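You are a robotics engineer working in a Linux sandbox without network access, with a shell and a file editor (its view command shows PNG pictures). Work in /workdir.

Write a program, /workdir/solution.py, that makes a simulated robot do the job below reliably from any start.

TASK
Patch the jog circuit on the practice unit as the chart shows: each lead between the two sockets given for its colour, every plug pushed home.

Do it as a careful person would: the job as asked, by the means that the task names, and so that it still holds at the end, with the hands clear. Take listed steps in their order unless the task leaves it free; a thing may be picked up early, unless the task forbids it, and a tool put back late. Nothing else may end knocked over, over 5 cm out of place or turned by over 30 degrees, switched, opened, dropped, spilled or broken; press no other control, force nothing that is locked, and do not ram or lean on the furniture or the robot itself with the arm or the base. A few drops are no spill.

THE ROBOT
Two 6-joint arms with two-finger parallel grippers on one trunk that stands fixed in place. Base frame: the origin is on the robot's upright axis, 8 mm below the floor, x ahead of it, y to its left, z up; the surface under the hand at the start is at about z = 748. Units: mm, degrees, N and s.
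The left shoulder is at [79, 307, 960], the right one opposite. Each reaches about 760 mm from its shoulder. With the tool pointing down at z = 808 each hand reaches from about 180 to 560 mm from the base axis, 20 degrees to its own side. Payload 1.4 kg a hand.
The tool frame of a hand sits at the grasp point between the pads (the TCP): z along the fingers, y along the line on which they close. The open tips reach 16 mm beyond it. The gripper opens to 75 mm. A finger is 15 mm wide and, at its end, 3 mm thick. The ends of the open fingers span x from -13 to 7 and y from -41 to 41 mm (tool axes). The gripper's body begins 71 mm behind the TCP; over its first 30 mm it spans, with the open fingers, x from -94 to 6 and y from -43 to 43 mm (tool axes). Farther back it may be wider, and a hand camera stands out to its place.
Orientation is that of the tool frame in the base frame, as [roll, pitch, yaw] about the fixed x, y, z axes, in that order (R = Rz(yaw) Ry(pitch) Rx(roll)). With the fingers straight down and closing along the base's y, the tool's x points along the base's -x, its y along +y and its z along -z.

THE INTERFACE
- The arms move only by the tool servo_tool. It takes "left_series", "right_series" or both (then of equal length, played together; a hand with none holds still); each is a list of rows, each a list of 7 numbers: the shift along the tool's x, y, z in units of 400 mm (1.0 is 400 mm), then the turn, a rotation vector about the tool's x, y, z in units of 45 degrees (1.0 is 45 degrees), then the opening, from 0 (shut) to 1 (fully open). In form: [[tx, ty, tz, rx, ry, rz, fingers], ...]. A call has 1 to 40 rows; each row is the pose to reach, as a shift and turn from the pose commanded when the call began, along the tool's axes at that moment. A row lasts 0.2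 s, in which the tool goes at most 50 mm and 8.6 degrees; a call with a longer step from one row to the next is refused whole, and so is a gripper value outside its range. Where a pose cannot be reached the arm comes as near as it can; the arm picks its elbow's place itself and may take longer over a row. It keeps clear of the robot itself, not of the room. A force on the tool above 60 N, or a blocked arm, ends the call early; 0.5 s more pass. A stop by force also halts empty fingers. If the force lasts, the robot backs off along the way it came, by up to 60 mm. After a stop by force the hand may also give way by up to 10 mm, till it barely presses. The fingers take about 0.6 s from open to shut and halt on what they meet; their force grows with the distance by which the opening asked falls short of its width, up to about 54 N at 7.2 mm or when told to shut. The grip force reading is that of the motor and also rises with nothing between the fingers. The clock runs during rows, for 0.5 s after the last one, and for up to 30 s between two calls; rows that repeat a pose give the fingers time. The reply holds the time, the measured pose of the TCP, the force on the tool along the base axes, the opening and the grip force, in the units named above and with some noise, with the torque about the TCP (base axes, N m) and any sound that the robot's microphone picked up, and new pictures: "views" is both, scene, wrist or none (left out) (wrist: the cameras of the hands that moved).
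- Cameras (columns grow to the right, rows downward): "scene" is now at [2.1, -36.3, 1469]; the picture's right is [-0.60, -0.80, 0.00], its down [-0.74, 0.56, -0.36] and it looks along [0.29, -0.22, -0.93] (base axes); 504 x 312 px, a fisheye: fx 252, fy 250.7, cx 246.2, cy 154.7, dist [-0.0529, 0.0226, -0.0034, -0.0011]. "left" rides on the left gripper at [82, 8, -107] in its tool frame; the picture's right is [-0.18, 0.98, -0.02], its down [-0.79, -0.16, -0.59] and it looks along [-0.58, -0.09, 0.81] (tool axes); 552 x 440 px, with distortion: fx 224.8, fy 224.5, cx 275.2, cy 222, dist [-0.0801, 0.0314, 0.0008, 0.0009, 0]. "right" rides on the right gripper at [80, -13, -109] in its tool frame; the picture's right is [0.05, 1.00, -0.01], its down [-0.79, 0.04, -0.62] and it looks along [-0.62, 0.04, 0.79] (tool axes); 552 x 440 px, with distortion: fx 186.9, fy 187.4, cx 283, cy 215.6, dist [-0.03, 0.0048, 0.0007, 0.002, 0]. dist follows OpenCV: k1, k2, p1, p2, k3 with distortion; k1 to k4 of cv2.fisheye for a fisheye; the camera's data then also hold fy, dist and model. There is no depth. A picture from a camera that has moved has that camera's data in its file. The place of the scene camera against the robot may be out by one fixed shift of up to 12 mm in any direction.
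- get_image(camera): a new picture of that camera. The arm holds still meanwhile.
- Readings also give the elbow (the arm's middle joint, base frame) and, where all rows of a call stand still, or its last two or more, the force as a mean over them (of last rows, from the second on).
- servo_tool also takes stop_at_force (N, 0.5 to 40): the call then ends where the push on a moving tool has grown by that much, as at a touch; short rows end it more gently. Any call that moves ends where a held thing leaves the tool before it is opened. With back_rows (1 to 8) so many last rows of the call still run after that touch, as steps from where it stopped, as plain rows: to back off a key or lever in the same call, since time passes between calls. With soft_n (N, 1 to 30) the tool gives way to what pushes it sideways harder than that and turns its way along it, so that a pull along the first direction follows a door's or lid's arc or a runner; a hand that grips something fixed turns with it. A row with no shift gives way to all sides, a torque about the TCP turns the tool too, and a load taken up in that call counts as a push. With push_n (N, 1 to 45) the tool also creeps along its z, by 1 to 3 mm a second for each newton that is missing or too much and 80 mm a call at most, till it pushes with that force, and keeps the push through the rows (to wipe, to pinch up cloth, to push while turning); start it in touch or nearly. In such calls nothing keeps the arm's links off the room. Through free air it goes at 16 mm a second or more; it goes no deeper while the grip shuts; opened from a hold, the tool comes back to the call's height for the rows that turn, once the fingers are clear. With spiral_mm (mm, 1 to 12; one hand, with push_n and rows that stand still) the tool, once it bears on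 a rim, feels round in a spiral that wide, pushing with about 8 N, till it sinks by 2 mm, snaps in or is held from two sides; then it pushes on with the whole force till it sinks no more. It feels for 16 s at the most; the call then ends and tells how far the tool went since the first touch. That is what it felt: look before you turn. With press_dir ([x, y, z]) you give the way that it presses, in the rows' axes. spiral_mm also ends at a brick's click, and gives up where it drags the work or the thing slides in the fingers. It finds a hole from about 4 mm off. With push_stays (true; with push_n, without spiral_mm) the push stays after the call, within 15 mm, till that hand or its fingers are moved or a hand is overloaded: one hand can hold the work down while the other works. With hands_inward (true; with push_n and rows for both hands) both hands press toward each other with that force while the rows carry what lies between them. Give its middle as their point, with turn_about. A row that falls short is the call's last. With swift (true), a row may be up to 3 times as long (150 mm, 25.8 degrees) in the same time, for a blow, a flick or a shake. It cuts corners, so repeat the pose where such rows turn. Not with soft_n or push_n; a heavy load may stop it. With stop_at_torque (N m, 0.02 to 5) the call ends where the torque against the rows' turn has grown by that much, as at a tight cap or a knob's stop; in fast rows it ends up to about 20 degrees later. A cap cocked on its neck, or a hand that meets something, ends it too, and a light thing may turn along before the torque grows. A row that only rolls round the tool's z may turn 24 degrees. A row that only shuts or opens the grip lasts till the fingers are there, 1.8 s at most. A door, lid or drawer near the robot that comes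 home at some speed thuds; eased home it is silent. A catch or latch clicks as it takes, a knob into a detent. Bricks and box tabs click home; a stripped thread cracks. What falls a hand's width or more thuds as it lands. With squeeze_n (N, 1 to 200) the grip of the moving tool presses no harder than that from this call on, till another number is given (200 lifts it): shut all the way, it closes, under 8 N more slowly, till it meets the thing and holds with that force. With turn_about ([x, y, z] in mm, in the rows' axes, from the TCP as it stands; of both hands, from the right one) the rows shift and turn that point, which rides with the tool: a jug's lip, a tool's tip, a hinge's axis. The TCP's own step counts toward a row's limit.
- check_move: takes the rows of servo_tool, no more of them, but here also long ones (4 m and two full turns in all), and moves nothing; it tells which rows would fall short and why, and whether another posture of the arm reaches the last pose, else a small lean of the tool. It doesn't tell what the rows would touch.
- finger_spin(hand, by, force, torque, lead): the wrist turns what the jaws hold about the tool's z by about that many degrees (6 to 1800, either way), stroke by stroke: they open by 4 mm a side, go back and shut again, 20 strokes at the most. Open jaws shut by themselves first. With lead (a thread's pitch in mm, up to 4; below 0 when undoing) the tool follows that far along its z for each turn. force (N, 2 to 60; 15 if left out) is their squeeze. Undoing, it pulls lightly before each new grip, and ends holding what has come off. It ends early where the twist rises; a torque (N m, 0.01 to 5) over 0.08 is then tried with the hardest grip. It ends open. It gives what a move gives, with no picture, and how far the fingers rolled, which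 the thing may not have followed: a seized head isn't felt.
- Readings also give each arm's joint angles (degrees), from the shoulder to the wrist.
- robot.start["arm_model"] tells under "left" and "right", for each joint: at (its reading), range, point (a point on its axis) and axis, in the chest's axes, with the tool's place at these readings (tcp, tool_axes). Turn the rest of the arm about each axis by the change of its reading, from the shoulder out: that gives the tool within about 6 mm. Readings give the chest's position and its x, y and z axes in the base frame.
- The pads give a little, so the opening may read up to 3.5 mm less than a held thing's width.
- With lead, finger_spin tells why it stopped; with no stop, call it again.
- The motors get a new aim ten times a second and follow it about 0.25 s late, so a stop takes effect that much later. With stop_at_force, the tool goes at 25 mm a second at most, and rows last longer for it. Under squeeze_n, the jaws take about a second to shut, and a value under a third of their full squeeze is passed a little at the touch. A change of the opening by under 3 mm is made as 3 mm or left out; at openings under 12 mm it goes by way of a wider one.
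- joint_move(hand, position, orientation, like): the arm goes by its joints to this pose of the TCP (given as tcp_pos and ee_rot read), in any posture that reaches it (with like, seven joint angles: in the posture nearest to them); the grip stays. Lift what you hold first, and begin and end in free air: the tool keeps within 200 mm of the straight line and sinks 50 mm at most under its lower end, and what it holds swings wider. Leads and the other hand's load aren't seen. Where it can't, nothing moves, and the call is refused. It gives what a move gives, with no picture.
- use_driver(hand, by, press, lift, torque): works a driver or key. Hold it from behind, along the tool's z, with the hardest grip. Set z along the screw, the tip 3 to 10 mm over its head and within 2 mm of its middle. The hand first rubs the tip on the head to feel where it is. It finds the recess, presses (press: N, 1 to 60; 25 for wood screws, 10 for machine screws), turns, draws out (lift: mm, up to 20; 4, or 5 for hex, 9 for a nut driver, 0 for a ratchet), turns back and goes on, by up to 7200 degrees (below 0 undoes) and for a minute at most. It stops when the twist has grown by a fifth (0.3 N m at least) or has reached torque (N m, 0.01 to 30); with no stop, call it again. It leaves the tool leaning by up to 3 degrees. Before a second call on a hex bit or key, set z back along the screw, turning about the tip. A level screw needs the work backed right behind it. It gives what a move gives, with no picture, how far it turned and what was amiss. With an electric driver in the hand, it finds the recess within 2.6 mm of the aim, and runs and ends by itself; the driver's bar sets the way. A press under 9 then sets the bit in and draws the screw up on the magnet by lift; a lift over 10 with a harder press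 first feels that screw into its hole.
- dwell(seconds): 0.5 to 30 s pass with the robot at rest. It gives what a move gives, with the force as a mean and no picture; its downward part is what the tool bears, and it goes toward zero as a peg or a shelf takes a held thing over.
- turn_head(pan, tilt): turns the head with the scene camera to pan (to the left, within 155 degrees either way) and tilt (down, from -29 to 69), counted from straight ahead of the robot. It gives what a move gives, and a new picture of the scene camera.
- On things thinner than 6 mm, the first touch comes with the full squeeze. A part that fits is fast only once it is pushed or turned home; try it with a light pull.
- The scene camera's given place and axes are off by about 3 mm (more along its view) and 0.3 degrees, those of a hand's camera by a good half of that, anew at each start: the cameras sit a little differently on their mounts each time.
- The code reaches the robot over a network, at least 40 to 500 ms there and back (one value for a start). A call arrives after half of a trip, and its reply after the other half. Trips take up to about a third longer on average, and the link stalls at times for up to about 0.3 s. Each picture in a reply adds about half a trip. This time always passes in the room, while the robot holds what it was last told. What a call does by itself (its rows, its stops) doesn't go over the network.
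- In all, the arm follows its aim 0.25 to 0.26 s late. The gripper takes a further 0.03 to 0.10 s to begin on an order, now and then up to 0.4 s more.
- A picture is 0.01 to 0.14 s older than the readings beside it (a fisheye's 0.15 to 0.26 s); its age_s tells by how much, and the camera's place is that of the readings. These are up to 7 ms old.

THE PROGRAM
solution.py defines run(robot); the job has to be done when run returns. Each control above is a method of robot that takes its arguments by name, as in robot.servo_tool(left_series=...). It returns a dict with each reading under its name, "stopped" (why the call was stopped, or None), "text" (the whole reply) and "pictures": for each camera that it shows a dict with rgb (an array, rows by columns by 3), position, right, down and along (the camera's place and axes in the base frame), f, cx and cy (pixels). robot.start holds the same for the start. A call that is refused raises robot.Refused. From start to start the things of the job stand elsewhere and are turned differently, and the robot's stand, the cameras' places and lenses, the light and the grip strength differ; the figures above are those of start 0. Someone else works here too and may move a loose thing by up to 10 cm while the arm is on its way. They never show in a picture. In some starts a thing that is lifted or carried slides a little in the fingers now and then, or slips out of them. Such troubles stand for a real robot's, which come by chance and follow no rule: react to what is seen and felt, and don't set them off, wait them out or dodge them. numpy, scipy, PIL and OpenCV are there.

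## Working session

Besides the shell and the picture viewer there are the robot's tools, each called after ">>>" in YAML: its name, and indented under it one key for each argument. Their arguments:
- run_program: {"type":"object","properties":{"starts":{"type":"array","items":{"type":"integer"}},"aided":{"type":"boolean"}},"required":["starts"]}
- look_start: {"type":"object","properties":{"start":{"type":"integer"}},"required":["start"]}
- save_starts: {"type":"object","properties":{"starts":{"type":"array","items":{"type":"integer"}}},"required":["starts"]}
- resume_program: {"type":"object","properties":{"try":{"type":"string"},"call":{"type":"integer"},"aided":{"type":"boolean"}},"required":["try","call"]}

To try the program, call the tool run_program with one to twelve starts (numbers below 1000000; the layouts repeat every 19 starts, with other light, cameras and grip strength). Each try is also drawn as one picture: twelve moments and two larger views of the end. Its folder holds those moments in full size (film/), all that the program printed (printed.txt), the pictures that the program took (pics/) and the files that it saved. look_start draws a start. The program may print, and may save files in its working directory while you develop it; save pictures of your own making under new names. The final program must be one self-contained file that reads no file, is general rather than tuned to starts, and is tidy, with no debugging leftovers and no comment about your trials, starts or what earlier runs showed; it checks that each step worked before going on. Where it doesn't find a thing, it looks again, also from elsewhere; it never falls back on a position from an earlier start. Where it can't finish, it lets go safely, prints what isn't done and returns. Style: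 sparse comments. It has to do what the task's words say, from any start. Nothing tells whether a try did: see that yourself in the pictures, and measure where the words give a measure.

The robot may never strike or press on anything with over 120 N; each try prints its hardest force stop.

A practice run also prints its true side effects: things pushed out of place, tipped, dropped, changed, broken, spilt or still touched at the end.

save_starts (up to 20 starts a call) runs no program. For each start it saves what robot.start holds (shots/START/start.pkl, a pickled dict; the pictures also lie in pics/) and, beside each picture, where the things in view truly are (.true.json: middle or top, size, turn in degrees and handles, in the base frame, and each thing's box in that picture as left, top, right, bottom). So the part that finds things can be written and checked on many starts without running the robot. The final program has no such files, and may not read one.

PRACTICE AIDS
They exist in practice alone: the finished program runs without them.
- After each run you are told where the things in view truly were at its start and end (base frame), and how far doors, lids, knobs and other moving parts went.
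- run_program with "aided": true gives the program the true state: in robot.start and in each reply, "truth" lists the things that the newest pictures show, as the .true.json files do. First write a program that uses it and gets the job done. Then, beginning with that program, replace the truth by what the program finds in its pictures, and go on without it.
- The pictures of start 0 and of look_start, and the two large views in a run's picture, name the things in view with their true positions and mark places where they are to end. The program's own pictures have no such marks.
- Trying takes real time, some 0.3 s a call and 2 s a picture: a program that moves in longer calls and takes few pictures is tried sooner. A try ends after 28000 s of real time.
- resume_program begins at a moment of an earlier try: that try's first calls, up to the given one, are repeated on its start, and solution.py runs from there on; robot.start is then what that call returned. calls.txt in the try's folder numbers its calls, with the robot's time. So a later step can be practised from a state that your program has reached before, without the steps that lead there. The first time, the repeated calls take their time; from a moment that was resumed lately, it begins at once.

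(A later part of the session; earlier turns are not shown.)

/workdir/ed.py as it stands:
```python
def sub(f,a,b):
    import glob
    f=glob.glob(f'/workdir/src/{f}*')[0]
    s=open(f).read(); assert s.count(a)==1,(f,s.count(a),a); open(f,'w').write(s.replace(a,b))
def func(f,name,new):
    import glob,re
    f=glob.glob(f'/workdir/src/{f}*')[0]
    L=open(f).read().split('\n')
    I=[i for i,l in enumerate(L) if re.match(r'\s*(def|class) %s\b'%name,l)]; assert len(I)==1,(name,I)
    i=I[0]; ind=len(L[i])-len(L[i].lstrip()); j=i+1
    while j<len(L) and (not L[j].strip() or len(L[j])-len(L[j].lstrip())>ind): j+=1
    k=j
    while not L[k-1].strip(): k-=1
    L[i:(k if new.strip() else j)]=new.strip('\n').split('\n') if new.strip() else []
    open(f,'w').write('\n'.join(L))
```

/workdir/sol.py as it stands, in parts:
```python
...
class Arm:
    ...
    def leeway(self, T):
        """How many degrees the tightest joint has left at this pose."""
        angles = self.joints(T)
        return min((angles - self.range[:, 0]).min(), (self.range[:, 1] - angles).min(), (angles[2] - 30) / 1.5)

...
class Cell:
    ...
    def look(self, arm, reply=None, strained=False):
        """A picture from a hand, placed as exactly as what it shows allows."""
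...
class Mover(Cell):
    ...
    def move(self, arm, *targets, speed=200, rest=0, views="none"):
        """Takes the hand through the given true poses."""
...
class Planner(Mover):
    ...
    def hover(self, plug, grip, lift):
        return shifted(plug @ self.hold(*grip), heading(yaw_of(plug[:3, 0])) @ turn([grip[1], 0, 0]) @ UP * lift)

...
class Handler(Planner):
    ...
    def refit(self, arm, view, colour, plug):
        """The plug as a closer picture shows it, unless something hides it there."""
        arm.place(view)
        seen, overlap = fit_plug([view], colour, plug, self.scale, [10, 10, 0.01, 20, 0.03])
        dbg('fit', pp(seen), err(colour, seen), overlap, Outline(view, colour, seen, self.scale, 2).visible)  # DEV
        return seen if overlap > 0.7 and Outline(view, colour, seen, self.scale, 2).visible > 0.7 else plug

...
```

```bash
cd /workdir && cat src/50_plan* src/55_hands*
```

```text
class Planner(Mover):
    """Chooses the hand and the grip for a plug, and a place to lay it down if it has to be taken anew."""
    # Grips as (tilt, lean, skew, shift toward the pin), each with a cost; only a firm one can plug in.
    TILTS = {31: 0, 26: 6, 37: 6, 23: 14}
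    FIRM_GRIPS = [(cost + 1.5 * abs(lean) + 0.8 * abs(skew), (tilt, lean, skew, 0)) for tilt, cost in TILTS.items()
                  for lean in (0, -8, 8, -16, 16) for skew in (0, -14, 14, -27, 27)]
    ANY_GRIPS = sorted((0.4 * abs(tilt - 14) + abs(lean) + 0.6 * abs(skew) + cost, (tilt, lean, skew + about, shift))
                       for tilt in (14, 0, 28, 42) for lean in (0, -13, 13, -26, 26) for skew in (0, -22, 22)
                       for about in (0, 180) for shift, cost in ((0, 0), (14, 14), (-18, 30), (-42, 55))
                       if abs(lean) < 36 + shift or lean == 0)

    def __init__(self, robot):
        super().__init__(robot)
        self.workers, self.bench = [], None

    def hold(self, tilt, lean=0, skew=0, shift=0):
        """The hand's pose in the frame of a plug that it takes off the bench."""
        depth = (BARREL_RADIUS * self.scale - 1.4 - 9 * abs(np.sin(np.radians(lean)))) / np.cos(np.radians(lean))
        tip = frame([np.interp(tilt, [0, 23, 31], [-10, -7.5, -4]), 0, -depth], hand_axes(0, tilt))
        return frame([(shift - 6) * self.scale, 0, 0], turn([lean, 0, 0]) @ heading(skew)) @ tip @ frame(-FINGERTIP)

    def gape(self, grip):
        return 24 + 14 * abs(np.sin(np.radians(grip[2]))) + 8 * (grip[3] < RELIEF_END)

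    def hover(self, plug, grip, lift):
        return shifted(plug @ self.hold(*grip), heading(yaw_of(plug[:3, 0])) @ turn([grip[1], 0, 0]) @ UP * lift)

    def awkwardness(self, arm, T, opening, exempt=None):
        """A cost for how near a pose comes to the joints' ends, to solid things and to the cords."""
        leeway = arm.leeway(T)
        firm = self.clearance(arm, T, opening, self.obstacles(exempt)) if leeway > 4 else -1
        if firm < 0:
            return np.inf
        soft = self.clearance(arm, T, opening, self.nuisances())
        return 2 * max(0, 10 - leeway) + max(0, 8 - firm) ** 2 + 2 * max(0, 8 - soft) + 60 * arm.misgivings(T)

    def best_grip(self, arm, plug, grips, limit=np.inf):
        best = (limit, None)
        for cost, grip in grips:
            if cost >= best[0]:
                break
            low, high = (self.hover(plug, grip, lift) for lift in (0, 60))
            cost += self.awkwardness(arm, low, self.gape(grip)) + 60 * arm.misgivings(high)
            if cost < best[0] and self.awkwardness(arm, high, self.gape(grip)) < np.inf:
                best = (cost, grip)
        return best if best[1] else (np.inf, None)

    def best_roll(self, arm, socket, hold):
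        """The cost of plugging in with this hand, and the plug's pose at home, rolled as suits the arm."""
        options = []
        for roll in (0, -12, 12, -24, 24, -36, 36):
            seat = self.seat(socket) @ frame(rotation=turn([roll, 0, 0]))
            cost = abs(roll) + sum(self.awkwardness(arm, shifted(seat @ hold, shift), 14, socket)
                                   for shift in ([-1, 0, 0], [-20, 0, 0], [-35, 0, 20]))
            options.append((cost / 2, seat))
        return min(options, key=lambda option: option[0])

    def pluggers(self, socket):
        """For each hand, the grips with which it can fill this socket; the cheapest first."""
        costs = {(arm, tilt): self.best_roll(arm, socket, self.hold(tilt))[0] + 5 * (arm.side in self.parked)
                 for arm in self.workers for tilt in self.TILTS}
        least = min(costs.values())
        if least == np.inf:
            raise Trouble("no hand reaches socket %d from the left" % (socket + 1))
        return {arm: sorted((cost + costs[arm, grip[0]] - least, grip) for cost, grip in self.FIRM_GRIPS)
                for arm in self.workers}

    def plugger(self, socket):
        """The hand and the tilt that suit a socket best."""
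        arm, grips = min(self.pluggers(socket).items(), key=lambda option: option[1][0])
        return arm, grips[0][1][0]

    def direct(self, plug, pluggers):
        """The cost, hand and grip for taking a plug straight to its socket."""
        best = (np.inf, None, None)
        for arm, grips in pluggers.items():
            cost, grip = self.best_grip(arm, plug, grips, best[0])
            if grip:
                best = (cost, arm, grip)
        return best

    def inland(self, point):
        """How far a point lies within the part of the bench that things were seen to lie on."""
        return cv2.pointPolygonTest(self.bench, apply(self.unit, point)[:2].tolist(), True)

    def spots(self, plug, others, shunned):
        """Places on the bench to lay a plug down, each with a cost; the cheapest first."""
        spots = []
        for x, y in itertools.product((-70, -95), range(-300, 301, 20)):
            margin = self.inland([x, y, 0])
            if margin < -25 or shunned[0] < y < shunned[1]:
                continue
            for yaw in range(-135, 136, 15):
                spot = frame([x, y, BARREL_RADIUS * self.scale], heading(yaw))
                crowding = sum(max(0, 50 - apart(spot, other)) for other in others)
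                astray = 0.3 * max(0, -self.inland(apply(spot, [-130, 0, 0]))) + 40 * (plug[0, 0] < -0.5 and yaw * plug[1, 3] > 0)
                spots.append((0.2 * apart(spot, plug) + astray + 2 * crowding + max(0, 5 - margin), spot))
        return sorted(spots, key=lambda spot: spot[0])

    def detour(self, plug, spots, socket, pluggers):
        """The cost, hand, grip and spot for laying a plug down where it is easier to take."""
        takers = []
        for arm, about in itertools.product(self.workers, (False, True)):
            cost, grip = self.best_grip(arm, plug, [one for one in self.ANY_GRIPS if (one[1][2] > 90) == about])
            if grip:
                takers.append((cost + 10 * (arm.side in self.parked), arm, grip, (grip[0], 0, 180 * about, 0)))
        best = (np.inf, None, None, None)
        plain = {arm: [one for one in grips if not any(one[1][1:])][:2] for arm, grips in pluggers.items()}
        for cost, spot in spots if takers else []:
            if cost >= best[0]:
                break
            cost, arm, grip = min(((self.best_grip(arm, spot, [(cost + taking, laid)], best[0])[0], arm, grip)
                                   for taking, arm, grip, laid in takers), key=lambda option: option[0])
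            for spring in (-15, 15):
                if cost < best[0]:
                    cost += min(self.direct(spot @ frame(rotation=heading(spring)), plain)[0],
                                200 + apart(spot, self.seat(socket)) / 2) / 2
            if cost < best[0]:
                best = (cost, arm, grip, spot)
        return best

    def hoisted(self, arm, tilt, y, height):
        """The cost and the hand's pose for letting a lead hang down in front of the face."""
        poses = [(0.2 * abs(yaw) + 0.2 * abs(pitch - 45),
                  frame([-55, y, height * self.scale], heading(yaw, pitch)) @ frame([55, 0, 0]) @ self.hold(tilt))
                 for yaw in (0, -25, 25, -50, 50) for pitch in (45, 30, 15)]
        return min(((cost + self.awkwardness(arm, T, 14), T) for cost, T in poses), key=lambda option: option[0])

    def relaying(self, socket, sockets):
        """The hand, its tilt, its poses, the far plug's place and the next socket for laying a lead anew."""
        ys = SOCKETS[:, 1] * self.scale
        loops = [[ys[k] for k in self.filled if self.filled[k] == colour and k != socket] for colour in HUES]
        options = []
        for arm, tilt, target in itertools.product(self.workers, (31, 23), sockets):
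            reach = self.TILTS[tilt] + sum(self.best_roll(arm, k, self.hold(tilt))[0] for k in (socket, target))
            for y in range(-250, 251, 20):
                crowding = sum(np.clip(min(y - min(loop), max(loop) - y) + 80, 0, 80) for loop in loops if loop)
                options.append((reach + 2 * crowding + 0.4 * abs(abs(y - ys[target]) - 300), arm, tilt, y, target))
        best = (np.inf, None)
        for cost, arm, tilt, y, target in sorted(options, key=lambda option: option[0]):
            if cost + 10 < best[0]:
                costs, lifts = zip(self.hoisted(arm, tilt, ys[socket], 360), self.hoisted(arm, tilt, y, 425))
                best = min(best, (cost + sum(costs), (arm, tilt, lifts, y, target)), key=lambda option: option[0])
        self.note = best[0]  # DEV
        if best[1] is None:
            raise Trouble("no hand can lift the %s lead" % self.filled[socket])
        return best[1]


class Handler(Planner):
    """Picks plugs up, lays them down and plugs them in."""
    # Pushes in N, each with how far the plug is rocked in yaw and pitch, which walks it in.
    # The slack one leans sideways instead and so tells if the socket has caught the pin.
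    PUSHES = [(0, 0, 0), (5, 0, 0), (9, 2, 0), (12, 3, 1), (15, 4, 0), (-2, 0, 0), (17, 5, 2), (19, 5, 0), (20, 5, 2),
              (21, 5, 0), (21, 6, 2), (22, 6, 0), (22, 6, 2), (23, 6, 0), (24, 6, 1), (25, 6, 0), (26, 6, 1), (28, 6, 0),
              (30, 6, 1), (32, 6, 0), (35, 6, 0)]
    # The downward share of a push: enough to keep the unit in place, too little to jam the pin.
    DIP = 0.22
    # How many mm the readings run ahead of the hand for each N that it exerts.
    GIVE = 0.22
    BARREL_WIDTHS = (8.5, 14)

    def __init__(self, robot):
        super().__init__(robot)
        self.shoved, self.phantoms = 0, []

    def pick(self, arm, colour, plug, grip):
        """Takes a plug and lifts it; gives its pose in the hand."""
        arm.opening = self.gape(grip)
        view = self.travel(arm, self.hover(plug, grip, 60))
        arm.place(view)
        found = self.loose_plugs(view, colour, low=plug[:2, 3] - 90, high=plug[:2, 3] + 90)
        near = [seen for seen, _ in found if apart(seen, plug) < 25 and seen[:3, 0] @ plug[:3, 0] > 0.85]
        if not near:
            self.phantoms.append(plug)
            outline = Outline(view, colour, plug, self.scale, 15)
            if outline.overlap(plug) < 0.15 or outline.seen.mean() > 0.45:
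                raise Trouble("the %s plug is not where it was" % colour)
        plug = near[0] if near else plug
        dbg('near', pp(plug), err(colour, plug), np.array([100 * o for _, o in found]).round())  # DEV
        for _ in range(3):
            view = self.look(arm, self.move(arm, self.hover(plug, grip, 20), speed=60, rest=2, views="wrist"))
            plug = self.refit(arm, view, colour, plug)
            view, rise = self.touch_down(arm, plug, grip)
            meant = view.tool @ np.linalg.inv(self.hold(*grip))
            plug = shifted(plug, UP * rise)
            if plug[2, 3] > BARREL_RADIUS + 6:
                raise Trouble("something is in the way at the %s plug" % colour)
            plug = self.refit(arm, view, colour, plug)
            dbg('down', meant[2, 3] - BARREL_RADIUS * self.scale, arm.force, unapply(meant, plug[:3, 3]))  # DEV
            if (abs(unapply(meant, plug[:3, 3])) < [3.5, 4, 5]).all():
                break
        arm.origin = view.tool
        self.grip(arm, 0)
        dbg('shut', arm.width, arm.force)  # DEV
        self.check_grip(arm, colour)
        view = self.look(arm, self.move(arm, self.hover(plug, grip, 35), speed=80, rest=1, views="wrist"))
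        return self.in_hand(arm, view, colour, np.linalg.inv(arm.origin) @ plug)

    def refit(self, arm, view, colour, plug):
        """The plug as a closer picture shows it, unless something hides it there."""
        arm.place(view)
        seen, overlap = fit_plug([view], colour, plug, self.scale, [10, 10, 0.01, 20, 0.03])
        dbg('fit', pp(seen), err(colour, seen), overlap, Outline(view, colour, seen, self.scale, 2).visible)  # DEV
        return seen if overlap > 0.7 and Outline(view, colour, seen, self.scale, 2).visible > 0.7 else plug

    def touch_down(self, arm, plug, grip):
        """Lowers the fingers around a plug; gives the view from there and how much sooner than meant they bore."""
        self.move(arm, self.hover(plug, grip, 16), self.hover(plug, grip, 8), speed=40, rest=2)
        free = min(arm.force[2], 6)
        for depth in range(1, 11, 2):
            if arm.force[2] - free < 3:
                self.move(arm, self.hover(plug, grip, -depth), speed=30, rest=2)
        view = self.look(arm, strained=True)
        arm.place(view)
        tips = apply(view.tool, [FINGERTIP + [0, side * (arm.width / 2 + 2), 0] for side in (-1, 1)])
        rise = tips[:, 2].min() - 1.4 + BARREL_RADIUS * self.scale - plug[2, 3]
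        return view, rise * (arm.force[2] - free >= 3)

    def check_grip(self, arm, colour, widths=(1, 20)):
        if not widths[0] < arm.width / self.scale < widths[1]:
            raise Trouble("the %s plug is not in the fingers" % colour)

    def in_hand(self, arm, view, colour, held):
        """The plug's pose between the pads; a picture shows all of it but its distance from the camera."""
        self.check_grip(arm, colour)
        axis = held[:3, 0] * [1, 0, 1] / np.hypot(held[0, 0], held[2, 0])
        across = np.array([0, np.sign(held[1, 1]), 0])
        guess = view.tool @ frame(held[:3, 3] * [1, 0, 1], np.c_[axis, across, np.cross(axis, across)])
        plug, overlap = fit_plug([view], colour, guess, self.scale, [0.3, 0.3, 1, 1, 0.2])
        ray = (guess - view.pose)[:3, 3] / apart(guess, view.pose)
        plug = shifted(plug, ray * (ray @ (guess - plug)[:3, 3]))
        dbg('in hand', difference(guess, plug), overlap, pp(plug), err(colour, plug), arm.width)  # DEV
        return np.linalg.inv(view.tool) @ (plug if overlap > 0.6 else guess)

    def load(self, held):
        return apply(held, np.linspace([-20, 0, -3], [PIN_END, 0, 0], 4) * self.scale)

    def set_down(self, arm, goal):
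        self.command(arm, [arm.reading_for(goal)], 50, 1)
        self.grip(arm, 24)
        self.command(arm, [shifted(arm.command, 45 * UP)], 100)

    def lay_down(self, arm, colour, held, spot):
        goal = min((spot @ frame(rotation=heading(yaw)) @ np.linalg.inv(held) for yaw in (0, -8, 8, -16, 16)),
                   key=lambda T: max(0, 6 - arm.leeway(T)))
        self.travel(arm, shifted(goal, 30 * UP), self.load(held))
        self.check_grip(arm, colour)
        self.set_down(arm, shifted(goal, UP * max(0, -apply(goal, FINGER_SKIN)[:, 2].min())))

    def drawn_clear(self, arm):
        """Backs a hand off the face; tells whether it came, as it doesn't with a plug that is caught."""
        here = arm.true(arm.read)
        if here[0, 3] < -50 or abs(here[1, 3]) > UNIT_HALF or here[2, 3] > UNIT_HEIGHT:
            return True
        self.move(arm, shifted(here, [-22, 0, 0]), speed=40, rest=2)
        return arm.true(arm.read)[0, 3] < here[0, 3] - 11

    def let_go(self, arm):
        """Puts back whatever a hand still holds."""
        if arm.opening > 0:
            return
        here = goal = arm.true(arm.command)
        if arm.width > 1:
            goal = arm.origin
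            try:
                if apart(here, goal) > 40 and not self.drawn_clear(arm):
                    goal = here
                elif apart(here, goal) > 40:
                    self.travel(arm, shifted(goal, 35 * UP), self.load(np.linalg.inv(self.hold(31))))
            except Trouble:
                here = arm.true(arm.command)
                goal = shifted(here, UP * (goal - here)[2, 3])
        self.set_down(arm, goal)

    def align(self, arm, view, goal):
        """Steers the hand by the face until it is at the goal; gives the last view."""
        for _ in range(4):
            if not view.anchored or apart(view.tool, goal) < 1:
                break
            step = np.linalg.inv(view.tool) @ goal
            view = self.look(arm, self.move(arm, arm.true(arm.command) @ step, speed=50, rest=2, views="wrist"))
        if not view.anchored or apart(view.tool, goal) > 5:
            raise Trouble("the %s hand does not line up with the socket" % arm.side)
        return view

    def rocking(self, arm, aim, held, force, yaw=0, pitch=0):
        """Commands that rock a held plug about its socket's mouth while its pin exerts a force."""
        pivot, pin = apply(aim @ held, [BARREL_HALF, 0, 0]), apply(held, [PIN_END * self.scale, 0, 0])
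        turns = [heading(yaw * a, pitch * b) for b in (1, -1) for a in (1, -1) if yaw] + [np.eye(3)]
        return [arm.loaded(arm.reading_for(frame(pivot, R) @ frame(-pivot) @ aim), pin, self.unit[:3, :3] @ force)
                for R in turns]

    def press(self, arm, view, held, seat, limit):
        """Pushes a plug on with growing force, up to a limit; tells whether the socket has caught it."""
        start, aim = view.tool, arm.true(arm.command)
        way, stroke = (seat - start @ held)[0, 3], STROKE * self.scale
        gone, trim, lead = np.zeros(3), np.zeros(3), arm.true(arm.read)[0, 3]
        caught = self.snap_heard = False

        def pushing(force, yaw=0, pitch=0):
            ahead = np.clip(gone[0], way - stroke + 1, way + 10) + 3
            load = trim + [force, 5 * (force < 0), -(self.DIP + 0.1) * force]
            return self.rocking(arm, shifted(aim, [ahead, 0, 0]), held, load, yaw, pitch)

        for force, yaw, pitch in self.PUSHES:
            if force > limit:
                continue
            # An arm that lags too far behind its command stops as blocked.
            while force > 10 and apart(*pushing(force), arm.read) > 97:
                force -= 1
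            reply = self.command(arm, pushing(force, yaw, pitch), 120 if force else 25, 2, "wrist")
            view = self.look(arm, reply, strained=True)
            seen, felt = (view.tool - start)[:3, 3], arm.true(arm.read)[0, 3] - lead - self.GIVE * force
            trusted = view.anchored and seen[0] < min(way + 14, felt + 10)
            gone = seen if trusted else np.r_[min(felt, way + 2), seen[1:] / 2]
            slid = felt - gone[0]
            dbg('press', force, stroke - way + seen[0], seen, difference(start, view.tool)[3:], view.anchored, slid, -arm.force @ self.unit[:3, :3], self.snap_heard, err(self.colour, view.tool @ held))  # DEV
            if slid > 5.5:
                dbg('NOTE slid', round(slid))  # DEV
                self.unsettle(slid)
                self.shoved, limit = self.shoved + slid, 0
            astray = np.hypot(*gone[1:]) > 6.5 + 2 * caught
            caught |= force < 0 and not astray and way - gone[0] < stroke + 1
            if self.snap_heard or reply["short"] or astray:
                break
            exerted = -arm.force @ self.unit[:3, :3]
            if force > 5:
                trim = np.clip(trim - 0.3 * np.array([0, exerted[1], exerted[2] + self.DIP * force]), -5, 5)
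        self.command(arm, [arm.reading_for(shifted(aim, np.clip(gone + [1, 0, 0], -8, [way + 14, 8, 8])))], 150, 1)
        return caught or self.snap_heard

    def leave(self, arm, colour, socket):
        """Lets go of a plug in its socket and sees how it sits."""
        self.filled[socket], self.presses[socket] = colour, self.presses.get(socket, 0) + 1
        self.unseated.add(socket)
        if self.snap_heard:
            self.snapped.add(socket)
        self.grip(arm, 24)
        here = arm.true(arm.command)
        self.judge(self.look(arm, self.move(arm, shifted(here, [-4, 0, 25]), shifted(here, [-10, 0, 55]), speed=90,
                                            rest=2, views="wrist")), socket)

    def standing_out(self, view, socket, colour, sure=0.65):
        """How far a plug stands out of its socket, or None if none shows there."""
        seat = self.seat(socket)
        plug, overlap = fit_plug([view], colour, seat, self.scale, [8, 0.5, 0.1, 2, 0.5])
        if sure < 0.7: dbg('seated', socket, difference(seat, plug), overlap, view.anchored, err(colour, seat))  # DEV
        gap = (seat - plug)[0, 3]
        shown = view.anchored and Outline(view, colour, plug, self.scale, 2).visible > 0.6
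        return gap if shown and overlap > sure and -6 < gap < STROKE + 3 else None

    def judge(self, view, socket):
        """Notes whether a plug is home: flush, and either heard to snap or pressed hard to no further effect."""
        gap = self.standing_out(view, socket, self.filled[socket])
        if gap is not None:
            self.unseated.add(socket)
            if gap < (2.5 if socket in self.snapped else 0.3 if self.presses[socket] > 3 else -np.inf):
                self.unseated.remove(socket)
        return gap

    def insert(self, arm, colour, held, socket):
        _, seat = self.best_roll(arm, socket, np.linalg.inv(held))
        self.colour = colour  # DEV

        def before(gap, offset):
            return shifted(seat, [-STROKE * self.scale - gap, *offset]) @ np.linalg.inv(held)

        view = self.travel(arm, before(20, (0, 20)), self.load(held))
        for offset in ((0, 0), (0, 3), (0, -3), (3, 0), (-3, 0), (0, 7), (0, -7)):
            self.check_grip(arm, colour, self.BARREL_WIDTHS)
            held = self.in_hand(arm, view, colour, held)
            if self.press(arm, self.align(arm, view, before(7, offset)), held, seat, 20 if self.shoved else 24):
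                return self.leave(arm, colour, socket)
            here = arm.true(arm.command)
            view = self.look(arm, self.move(arm, shifted(here, (before(18, offset) - here)[:3, 3] * [1, 0, 0]),
                                            speed=50, rest=2, views="wrist"), strained=True)
            if (view.tool - before(5, offset))[0, 3] > 0:
                return self.leave(arm, colour, socket)
        raise Trouble("the %s plug doesn't find its socket" % colour)

    def regrip(self, arm, tilt, socket, gap):
        """Takes hold of a plug in its socket; gives the view, the plug's pose in the hand and its pose at home."""
        self.colour = self.filled[socket]  # DEV
        dbg('PLAN', self.colour, socket, [0], arm.side, (tilt, 'again'), pp(self.seat(socket)), False)  # DEV
        hold = shifted(self.hold(tilt), [-1, 0, -1])
        _, seat = self.best_roll(arm, socket, hold)
        goal = shifted(seat @ hold, [-max(gap, 0), 0, 0])
        arm.opening = 26
        view = self.align(arm, self.travel(arm, shifted(goal, [-8, 0, 45])), shifted(goal, [-2, 0, 20]))
        self.align(arm, view, goal)
        arm.origin = arm.true(arm.command)
        view = self.look(arm, self.grip(arm, 0, "wrist"), strained=True)
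        self.check_grip(arm, self.filled[socket], self.BARREL_WIDTHS)
        return view, np.linalg.inv(hold), seat

    def withdraw(self, arm, tilt, socket, gap):
        """Rocks a plug out of its socket again; gives its pose in the hand."""
        _, held, seat = self.regrip(arm, tilt, socket, gap)
        aim, start = arm.true(arm.command), arm.true(arm.read)
        self.unseated.add(socket)
        self.snapped.discard(socket)
        for force, yaw, pitch in self.PUSHES:
            if 0 < force < 25:
                self.command(arm, self.rocking(arm, aim, held, np.array([-1, 0, 0.1]) * force, yaw, pitch), 120, 2)
                if (start - arm.true(arm.read))[0, 3] > STROKE + 5 + self.GIVE * force:
                    dbg('NOTE pulled', force)  # DEV
                    self.forget(socket)
                    arm.origin = frame([-80, seat[1, 3], BARREL_RADIUS + 3]) @ np.linalg.inv(held)
                    return held
        raise Trouble("a %s plug doesn't come out again" % self.filled[socket])

    def forget(self, socket):
        del self.filled[socket], self.presses[socket]
        self.unseated.discard(socket)
        self.snapped.discard(socket)

    def push_home(self, socket, gap):
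        """Takes a new grip on a plug that stands out of its socket and presses it harder than before."""
        colour = self.filled[socket]
        if self.shoved > 36:
            raise Trouble("the unit gives way before the %s plug goes home" % colour)
        arm, tilt = self.plugger(socket)
        self.press(arm, *self.regrip(arm, tilt, socket, gap), 22 + 3 * self.presses[socket])
        self.leave(arm, colour, socket)
```

```bash
cd /workdir && cat src/60_job* && cat build.py && cat q.sh dl.sh sm.py mm.py
```

```text
class Job(Handler):
    def __init__(self, robot):
        super().__init__(robot)
        self.wiring, self.setbacks, self.in_doubt = {}, [], False
        self.loose = {colour: [] for colour in HUES}
        self.detours, self.hauls = dict.fromkeys(HUES, 0), dict.fromkeys(HUES, 0)

    def calibrate(self, arm):
        """Learns a hand's errors from its fingertips and the face; tells whether that worked."""
        fixes, tips = 0, False
        near = np.clip(unapply(self.unit, arm.base)[1], -90, 90)
        for y, distance, tilts, yaw in ((near, 250, (40, 30, 20), 0), (near / 2, 260, (15, 30), 0),
                                        (near + 50, 240, (30, 20), 35), (near - 50, 240, (30, 20), -35)):
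            view = self.peek([-15, y, 30], distance, tilts, [arm], yaw, 30 if tips else 75)
            fixes += bool(view and view.anchored)
            if view and not tips:
                tips = self.sight_tips(arm, self.look(arm, self.grip(arm, 30, "wrist"), True), view)
                dbg('tips', tips, arm.errors[12:15])  # DEV
        return fixes > 0

    def confirm_unit(self):
        """Makes sure of where the unit stands, if need be with the head."""
        for y in (0, 60, -60):
            view = self.peek([-15, y, 30], 260, (30, 20, 40), self.workers)
            if view and view.anchored:
                return
            for arm in self.arms.values():
                self.park(arm)
            self.find_unit(measured=True)
            self.unsettle()
        raise Trouble("the unit's face is not to be seen")

    def study_chart(self):
        for y, distance in ((0, 400), (90, 380), (-90, 380), (0, 470), (40, 340)):
            view = self.peek([260, y, 100], distance, (50, 42, 58), self.workers)
            found = view and read_chart(view)
            if found:
                self.wiring, row = found
                self.chart = self.unit @ row
                dbg('chart', self.wiring, pp(row))  # DEV
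                return
        raise Trouble("the chart could not be read")

    def survey(self, colours):
        """Looks about until all plugs of these colours are accounted for."""
        known = [plug[:3, 3] for colour in colours for plug in self.loose[colour]]
        places = [(-40, 230), (-40, -230), (-90, 0), (40, 290), (40, -290), (-120, 150), (-120, -150)]
        if known:
            middle = np.mean(known, 0)[:2]
            places = [middle, *sorted(places, key=lambda place: np.linalg.norm(place - middle))]
        found, wanted = {colour: [] for colour in colours}, dict.fromkeys(colours, 2)
        for x, y in places:
            view = self.peek([x, y, 0], 280, (5, 20, 35), self.workers)
            for colour in colours if view else []:
                for socket in set(self.wiring[colour]) - set(self.filled):
                    if self.standing_out(view, socket, colour, 0.76) is not None:
                        self.filled[socket], self.presses[socket] = colour, 1
                        self.unseated.add(socket)
                        dbg('NOTE census', socket)  # DEV
                        if self.bench is None: self.snapped.add(socket); self.judge(view, socket)  # DEV
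                merged = []
                for plug, overlap in sorted(found[colour] + self.loose_plugs(view, colour), key=lambda fit: -fit[1]):
                    if all(apart(plug, other) > 22 for other, _ in merged):
                        merged.append((plug, overlap))
                found[colour], wanted[colour] = merged, 2 - list(self.filled.values()).count(colour)
            if all(sum(overlap > 0.76 for _, overlap in found[colour]) >= wanted[colour] for colour in colours):
                break
        for colour in colours:
            real = [plug for plug, overlap in found[colour] if overlap > 0.76 or self.plausible(plug)]
            self.loose[colour] = real[:wanted[colour]]
            for plug, overlap in found[colour]: dbg('survey', colour, pp(plug), overlap, err(colour, plug))  # DEV

    def plausible(self, plug):
        on_bench = self.bench is None or self.inland(plug[:3, 3]) > -45
        on_bench &= plug[0, 3] + PIN_END * plug[0, 0] < 12 or abs(plug[1, 3]) > UNIT_HALF * self.scale - 10
        return on_bench and all(apart(plug, phantom) > 30 for phantom in self.phantoms)

    def shadow(self, colour, margin=20):
        """The stretch of bench that a lead will hang over, and the other leads' plugs that lie there."""
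        right, left = np.sort(SOCKETS[self.wiring[colour], 1] * self.scale) + [-margin, margin]
        return (right, left), [(other, plug) for other in HUES if other != colour
                               for plug in self.loose[other] if right < plug[1, 3] < left and plug[0, 3] < 0]

    def advance(self, colour, plugs, shunned=(0, 0)):
        """Plugs one of these plugs in or, where that is awkward or not wanted yet, lays it somewhere better."""
        middle = np.mean([plug[1, 3] for plug in plugs])
        free = [socket for socket in self.wiring[colour] if socket not in self.filled]
        socket = min(free, key=lambda k: abs(SOCKETS[k, 1] - middle))
        pluggers = self.pluggers(socket)

        def leaving(plug):
            """A cost for the mate that stays behind: the cord pushes it on, toward the bench's edge or the face."""
            return sum(0.8 * max(0, abs(mate[1, 3]) - 220) if mate[0, 0] < -0.6 or mate[0, 3] > 0 else
                       0.8 * np.clip((plug - mate)[0, 3], 0, 50) + 0.4 * max(0, mate[0, 3] + 60)
                       for mate in self.loose[colour] if mate is not plug and not self.detours[colour])

        plans = []
        for plug in plugs if shunned == (0, 0) else []:
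            cost, arm, grip = self.direct(plug, pluggers)
            plans.append((cost + leaving(plug), arm, grip, plug, None))
        toll = 45 + 15 * self.detours[colour]
        for plug in plugs if all(plan[0] > toll for plan in plans) else []:
            others = [other for lead in self.loose.values() for other in lead if other is not plug]
            cost, arm, grip, spot = self.detour(plug, self.spots(plug, others, shunned), socket, pluggers)
            plans.append((cost + leaving(plug) + toll, arm, grip, plug, spot))
        cost, arm, grip, plug, spot = min(plans, key=lambda plan: plan[0])
        dbg('PLAN', colour, socket, [round(p[0]) if p[0] < 1e9 else None for p in plans], arm and arm.side, grip, pp(plug), spot is not None and pp(spot))  # DEV
        if cost == np.inf or len(free) == 1 and cost > 330 + 100 * self.hauls[colour]:
            return self.haul(colour)
        arm.mishaps.append(self.hover(plug, grip, 0))
        held = self.pick(arm, colour, plug, grip)
        arm.mishaps.pop()
        if spot is None:
            self.insert(arm, colour, held, socket)
            self.loose[colour] = [other for other in self.loose[colour] if other is not plug]
            self.detours[colour] = 0
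        else:
            self.lay_down(arm, colour, held, spot)
            self.loose[colour] = [spot if other is plug else other for other in self.loose[colour]]
            self.detours[colour] += 1
        return None

    def haul(self, colour):
        """Lifts a lead by its first plug and lays it anew, when the second one isn't seen or can't be taken."""
        seated = [socket for socket in self.wiring[colour] if socket in self.filled]
        if not seated or self.hauls[colour] > 3:
            raise Trouble("no %s plug is to be had" % colour)
        self.hauls[colour] += 1
        for socket, gap in self.inspect(seated).items():
            arm, tilt, lifts, y, target = self.relaying(socket, self.wiring[colour])
            dbg('NOTE haul', y, target, round(self.note))  # DEV
            held = self.withdraw(arm, tilt, socket, gap)
            for lift in lifts:
                poses = self.route(arm, lift, self.load(held))
                for k in range(0, len(poses), 3):
                    self.move(arm, *poses[k:k + 3], speed=80, rest=1)
            self.loose[colour] = [frame([-55, y, 0])]
            self.insert(arm, colour, held, target)

    def open_leads(self):
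        return [colour for colour, sockets in self.wiring.items() if not set(sockets) <= set(self.filled)]

    def next_plug(self):
        def burden(colour):
            begun = colour in self.filled.values()
            covered = np.mean([len(self.shadow(colour, margin)[1]) for margin in range(20, 101, 10)])
            return np.ptp(self.wiring[colour]) + 2 * covered - 99 * begun

        colour = min(self.open_leads(), key=burden)
        (right, left), covered = self.shadow(colour)
        clearing = covered and colour not in self.filled.values() and self.detours[covered[0][0]] < 3
        moved = covered[0][0] if clearing else colour
        self.survey([moved])
        if not self.loose[moved]:
            return self.haul(moved)
        if not clearing:
            return self.advance(colour, self.loose[colour])
        plugs = [plug for other, plug in self.shadow(colour)[1] if other == moved]
        if plugs:
            self.advance(moved, plugs, (right - 45, left + 45))

    def inspect(self, sockets):
        """Looks at plugs in their sockets, forgets those that are gone, and gives how far the others stand out."""
        gaps = {}
        for socket in sorted(sockets):
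            for tilts, yaw in (((15, 28, 5), 0), ((28, 15), 25), ((5, 15), -25)):
                if socket in gaps:
                    break
                view = self.peek(self.seat(socket)[:3, 3] - [0, 20, 0], 210, tilts, self.workers, yaw)
                seen = {k: self.judge(view, k) for k in (socket, socket + 1) if view and k in sockets}
                gaps.update({k: gap for k, gap in seen.items() if gap is not None})
            if socket not in gaps:
                dbg('NOTE gone', socket)  # DEV
                self.forget(socket)
        return gaps

    def prepare(self):
        for arm in self.arms.values():
            self.move(arm, *arm.between(arm.true(arm.read), self.home(arm)), speed=240)
            self.parked.add(arm.side)
        self.find_unit()
        nearest = sorted(self.arms.values(), key=lambda arm: np.linalg.norm(arm.base - self.unit[:3, 3]))
        self.workers = [arm for arm in nearest if self.calibrate(arm)]
        self.study_chart()
        self.survey(list(HUES))
        ground = [*corners([0, -UNIT_HALF, 0], [UNIT_DEPTH, UNIT_HALF, 0]) * self.scale,
                  *(plug[:3, 3] for lead in self.loose.values() for plug in lead)]
        if self.filled: ground += [[-110, 230, 0], [-100, -210, 0], [60, -300, 0], [60, 300, 0]]  # DEV
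        self.bench = cv2.convexHull(apply(self.unit, ground)[:, :2].astype(np.float32))

    def step(self):
        """Does the next thing that is due; tells whether the job is then seen to be done."""
        if self.bench is None:
            self.prepare()
        if self.in_doubt:
            self.confirm_unit()
            self.in_doubt = False
        # Hard pushes wait until all plugs are in, unless the unit has to be held anyway.
        due = [k for k in self.unseated if self.presses[k] < 2 + (self.shoved > 0) or not self.open_leads()]
        if due:
            socket = min(due, key=self.presses.get)
            gaps = self.inspect([socket])
            if socket in self.unseated:
                self.push_home(socket, gaps[socket])
                if socket in self.unseated and self.presses[socket] > 2:
                    raise Trouble("a %s plug doesn't go home" % self.filled[socket])
        elif self.open_leads():
            self.next_plug()
        else:
            self.inspect(list(self.filled))
            return not self.unseated and not self.open_leads()
        return False

    def attempt(self, action, *arguments):
        try:
            return action(*arguments)
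        except Trouble as trouble:
            dbg('TROUBLE', trouble)  # DEV
            self.setbacks.append(str(trouble))
            self.in_doubt = True
            return None

    def run(self):
        done = False
        for _ in range(50):
            done = self.attempt(self.step)
            for arm in self.arms.values():
                self.attempt(self.let_go, arm)
            if len(self.setbacks) >= 6 or NOW[0] > 520: break  # DEV
            if done or len(self.setbacks) >= 20:
                break
        for arm in self.arms.values():
            self.attempt(self.park, arm)
        self.head_view(yaw_of(self.state[:3]), 55)  # DEV
        print(sorted(self.snapped), len(self.setbacks))  # DEV
        if done:
            print("All eight plugs are home.")
        else:
            undone = {*self.open_leads(), *(self.filled[socket] for socket in self.unseated)} if self.wiring else HUES
            print("Not done: %s. Last trouble: %s." % (", ".join("the %s lead" % colour for colour in sorted(undone))
                                                     or "the last check", ["none", *self.setbacks][-1]))


def run(robot):
    Job(robot).run()
import glob,sys,re
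mode=sys.argv[1] if len(sys.argv)>1 else 'dev'
s=''.join(open(f).read() for f in sorted(glob.glob('src/[0-9]*.py'))).replace('@LETTERING@',open('lettering.txt').read())
open('sol.py','w').write(s)
if mode=='final': s=''.join(l for l in s.splitlines(True) if not l.rstrip().endswith('# DEV')).rstrip()+'\n'
elif mode=='lib': sys.exit()
else:
    if '/' in mode:
        import pickle,base64
        run,st=mode.split('/'); S=pickle.load(open(f'runs/{int(run):03d}_start{st}/states.pkl','rb')); k=max(k for k in S if k<=int(sys.argv[2])); print('resume at',k)
        s+='\nSTATE = %r\n'%base64.b64encode(S[k])+('STEPS = %s\n'%sys.argv[3] if len(sys.argv)>3 else '')
        if len(sys.argv)>4: s+=open(sys.argv[4]).read()
    elif mode!='dev': s+=open(mode).read()
    s+=open('devtail.py').read()
open('solution.py','w').write(s)
#!/bin/bash
# only the steps that were not plain
python3 sm.py "$@" | sed -E 's/<[0-9]+ ROUTE tight -[0-9.]+> //g' | grep -vE '^[0-9]+ [a-z][0-9] [LR]\([-0-9,]+\) @[-0-9,]+ (>[-0-9,]+ )?d-?[0-9]:-?[0-9],-?[0-9] (\|e[-0-9,]* ([0-9]+:-?[0-9]+ )*[0-9]+:[0-9]+\* (seat-?[0-2]\.[0-9] )+)?$' | sed -E 's/(seat-?[0-2]\.[0-9] ){5,}/seats /' | cut -c1-230
#!/bin/bash
# dl.sh run start a b [grep]
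awk -v a=$3 -v b=$4 '{n=substr($1,2)+0} n>=a&&n<=b' runs/$(printf %03d $1)_start$2/dbg.txt | grep -E "${5:-.}" | sed -E 's/ +/ /g; s/\[ /[/g; s/ [0-9]+s\]/]/' | cut -c1-${6:-150} | head -${7:-40}
import sys,re,glob
def nums(s): return [float(x) for x in re.findall(r'-?\d+\.?\d*',s)]
def I(v): return ','.join('%d'%round(x) for x in v)
for arg in sys.argv[1:]:
  run,_,st=arg.partition('/')
  for d in sorted(glob.glob(f'runs/{int(run):03d}_start{st or "*"}')):
    print('\n==',d[5:],end='')
    for l in open(d+'/dbg.txt'):
        m=re.match(r'\[(\d+) (\d+)s\] (.*)',l)
        if not m: continue
        i,t,s=m.groups(); B=re.findall(r'\[([^\]]*)\]',s)
        if s.startswith('PLAN'):
            w=s.split(); g=re.search(r'\((.*?)\)',s); a=re.search(r'(left|right)',s)
            print('\n%s %s%s %s(%s) @%s%s'%(i,w[1][0],w[2],a and a.group(1)[0].upper(),g and g.group(1).replace(' ',''),I([nums(B[1])[k] for k in (0,1,3)]),' >'+I([nums(B[2])[k] for k in (0,1,3)]) if len(B)>2 else ''),end=' ')
        elif s.startswith('down'): print('d%.0f:%s'%(float(s.split()[1]),I(nums(B[1])[:2])),end=' ')
        elif s.startswith('press'):
            w=s.split(); f=float(w[1])
            if f==0: print('|e'+(I(nums(B[-1])[:3]) if 'err [' in s else ''),end=' ')
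            sn=re.search(r'\] True err',s)
            if sn or f in (12,19,24,28,35): print('%d:%.0f%s'%(f,float(w[2]),'*' if sn else ''),end=' ')
        elif s.startswith('seated'): print('seat%.1f'%nums(B[0])[0],end=' ')
        elif s.startswith('NOTE brace'): print('B'+I(nums(B[0]))+'/'+I(nums(B[1])),end=' ')
        elif s.startswith('NOTE lag'): print('l'+I(nums(B[0])),end=' ')
        elif s.startswith('NOTE settle'): print('<settle>',end=' ')
        elif s.startswith(('TROUBLE','ROUTE','NOTE')): print('<%s %s>'%(i,s[:70].replace('TROUBLE ','')),end=' ')
        elif s.startswith('SURPRISE'): print('S!',end=' ')
        elif s.startswith('REPLY') and s!="REPLY ['heard: snap']": print('<%s %s>'%(i,re.sub(r'stopped in row \d+ \(\w+ hand\): |the ','',s[8:])[:28]),end=' ')
print()
from lg import *
import sys
cols=int(sys.argv[1]); ims=[]
for a in sys.argv[2:]:
    if '/' in a: log=load(a); continue
    i=int(a)
    while not log[i][2]['pictures']: i-=1
    cam=list(log[i][2]['pictures'])[0]; im=pic(log,i,cam)['rgb']
    if cam!='scene': im=im[::-1,::-1].copy()
    cv2.putText(im,f'{i} {cam[0]}',(5,25),0,0.9,(255,0,255),2); ims.append(im)
if cols>3: ims=[cv2.resize(i,None,fx=3/cols,fy=3/cols,interpolation=cv2.INTER_AREA) for i in ims]
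save('/workdir/v/m.png',ims,cols)
```

```bash
cd /workdir && python3 build.py lib && python3 t11.py | tail -5; python3 build.py dev; python3 mm.py 2 28/5 56 58; ./dl.sh 28 5 0 999 'survey|PLAN|near|fit|TROUBLE' 170 20; cat devtail.py
```

```text
14 7 bR>3; bR>1; yR(31,0,-14,0)>7; yR(26,-16,0,0)>8; rL(14,0,180,0)>-70,200,-120; rL>0; rL(14,0,180,0)>-70,200,-105; rL>6; gR(14,0,180,0)>-70,-200,75; gR>9; gR(14,0,180,0)>-70,-200,75; gR>2; 
15 8 bR(31,0,14,0)>3; bR>1; yR>7; yR(31,-8,0,0)>8; rL(28,0,180,0)>-70,220,-120; rL>0; rL(28,0,180,0)>-70,240,-120; rL>6; gR(14,0,180,0)>-70,-180,75; gR>9; gR(28,0,180,0)>-70,-240,60; gR>2; 
17 7 bL>3; bL>1; yL>7; yL(26,0,0,0)>8; rL(14,0,180,0)>-70,180,-105; rL>0; rL(14,0,180,0)>-70,200,-105; rL>6; gR(14,0,180,0)>-70,-180,90; gR>9; gR(28,0,180,0)>-70,-220,90; gR>2; 
18 11 bR(31,-8,0,0)>3; bR(42,-26,0,0)>-70,-140,-60; bR>1; yR>7; yR(23,0,0,0)>8; rR(31,-16,-14,0)>0; rR(23,-8,0,0)>6; gR(23,-16,27,0)>9; gR(0,-26,22,0)>-95,0,105; gR(26,0,0,0)>2; 
35 11 bL(14,0,0,0)>-95,-20,-90; yL(31,0,-27,0)>7; yL(31,16,-27,0)>8; bL>3; bL(26,0,0,0)>1; rL(0,0,180,0)>-95,0,0; rL(23,0,0,0)>0; rL(14,13,180,0)>-95,-200,0; rL>6; gL(26,16,0,0)>9; gL(23,8,-14,0)>2; 
[8] survey yellow [10.4 -60.8 6.4 7.5 0.1] 0.62 err [28 42 -49 7 0]
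[8] survey yellow [-6.4 -125.5 6.4 -6.9 0.1] 0.62 err [11 -25 -49 -7 0]
[8] survey yellow [5. -162.5 6.4 -13.3 0. ] 0.61 err [22 -63 -49 -13 0]
[9] PLAN yellow 7 [0] left (31, 'again') [-18.2 -101.2 55.2 0. 0. ] False
[56] survey yellow [-98.5 211.2 6.4 144.9 -0. ] 0.94 err [2 -2 -4 51 -21]
[56] PLAN yellow 8 [55, 66] left (31, 16, -27, 0) [-98.5 211.2 6.4 144.9 -0. ] False
[58] near [-106.5 216.5 6.4 147.1 -0.6] err [-6 3 -4 53 -21] [76.]
[59] fit [-103.9 218.2 6.4 154.4 -0.6] err [-4 4 -4 60 -21] 0.71 1.0
[61] TROUBLE the left hand did not get where it should


_run = run
def run(robot):
    import pickle, traceback
    for side in SIDES:
        if side not in robot.start['pictures']: robot.start['pictures'][side] = robot.get_image(camera=side)['pictures'][side]
    log = [('start', {}, robot.start)]
    states, step = {}, Job.step
    def stepping(self):
        if not states and 'STATE' in globals():
            d = pickle.loads(base64.b64decode(STATE))
            for k, a in d.pop('arms').items(): self.arms[k].__dict__.update(a)
            d['workers'] = [self.arms[k] for k in d['workers']]
            self.__dict__.update(d)
        d = {k: v for k, v in self.__dict__.items() if k not in ('robot', 'face')}
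        states[NOW[0]] = pickle.dumps(dict(d, arms={k: a.__dict__ for k, a in self.arms.items()}, workers=[a.side for a in self.workers]))
        if 'STEPS' in globals() and len(states) > STEPS: return True
        return step(self)
    Job.step = stepping
    class R:
        start = robot.start
        Refused = robot.Refused
        def __getattr__(self, name):
            def call(**kw):
                r = getattr(robot, name)(**kw)
                log.append((name, kw, r)); NOW[0] = len(log) - 1; NOW[1] = r.get('time', NOW[1]); NOW[2] = r.get('truth') or NOW[2]
                return r
            return call
    NOW[3] = open('dbg.txt', 'w')
    try:
        _run(R())
    except Exception:
        dbg(traceback.format_exc()); print("CRASH", traceback.format_exc().splitlines()[-1])
    finally:
        out = []; Job.step = step; pickle.dump(states, open('states.pkl', 'wb'))
        for n, kw, r in log:
            r = dict(r); r['pictures'] = {k: dict(p, rgb=cv2.imencode('.png', np.asarray(p['rgb']))[1]) for k, p in r.get('pictures', {}).items()}
            out.append((n, kw, r))
        pickle.dump(out, open('log.pkl', 'wb'))
```

View /workdir/v/m.png

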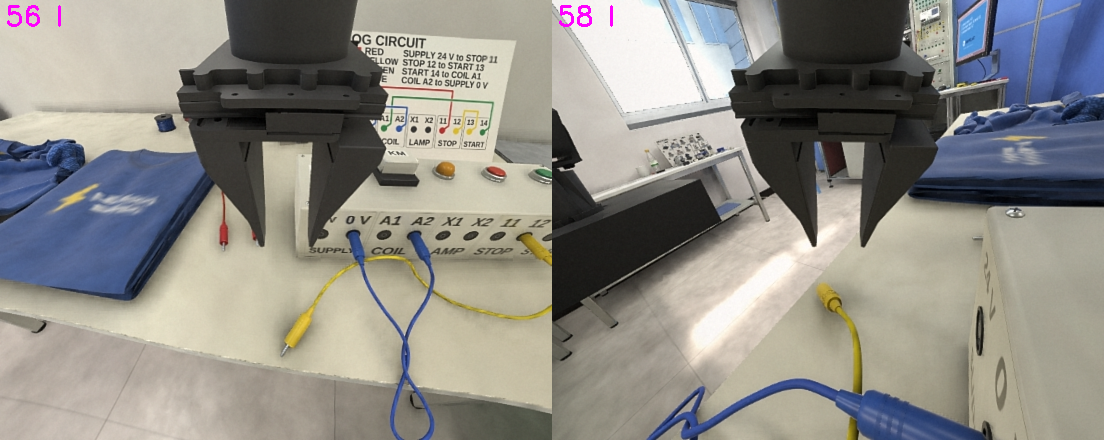

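```bash
cd /workdir && cp -r src src_v4 && python3 - <<'E'
from ed import *
sub('55','''        for _ in range(3):
            view = self.look(arm, self.move(arm, self.hover(plug, grip, 20), speed=60, rest=2, views="wrist"))
            plug = self.refit(arm, view, colour, plug)
            view, rise''','''        for _ in range(3):
            grip = self.eased(arm, plug, grip)
            view = self.look(arm, self.move(arm, self.hover(plug, grip, 20), speed=60, rest=2, views="wrist"))
            plug = self.refit(arm, view, colour, plug)
            grip = self.eased(arm, plug, grip)
            view, rise''')
sub('55','''        view = self.look(arm, self.move(arm, self.hover(plug, grip, 35), speed=80, rest=1, views="wrist"))
''','''        view = self.look(arm, self.move(arm, self.hover(plug, self.eased(arm, plug, grip), 35), speed=80, rest=1,
                                        views="wrist"))
''')
sub('50','''    def awkwardness(self''','''    def eased(self, arm, plug, grip):
        """The grip, skewed a little if the wrist doesn't turn that far."""
        return min(((*grip[:2], grip[2] + skew, grip[3]) for skew in (0, -4, 4, -8, 8, -12, 12)),
                   key=lambda other: max(0, 3 - arm.leeway(self.hover(plug, other, 0))))

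    def awkwardness(self''')
E
python3 build.py dev && python3 -m pyflakes sol.py 2>/dev/null | head
```

```text
(no output)
```

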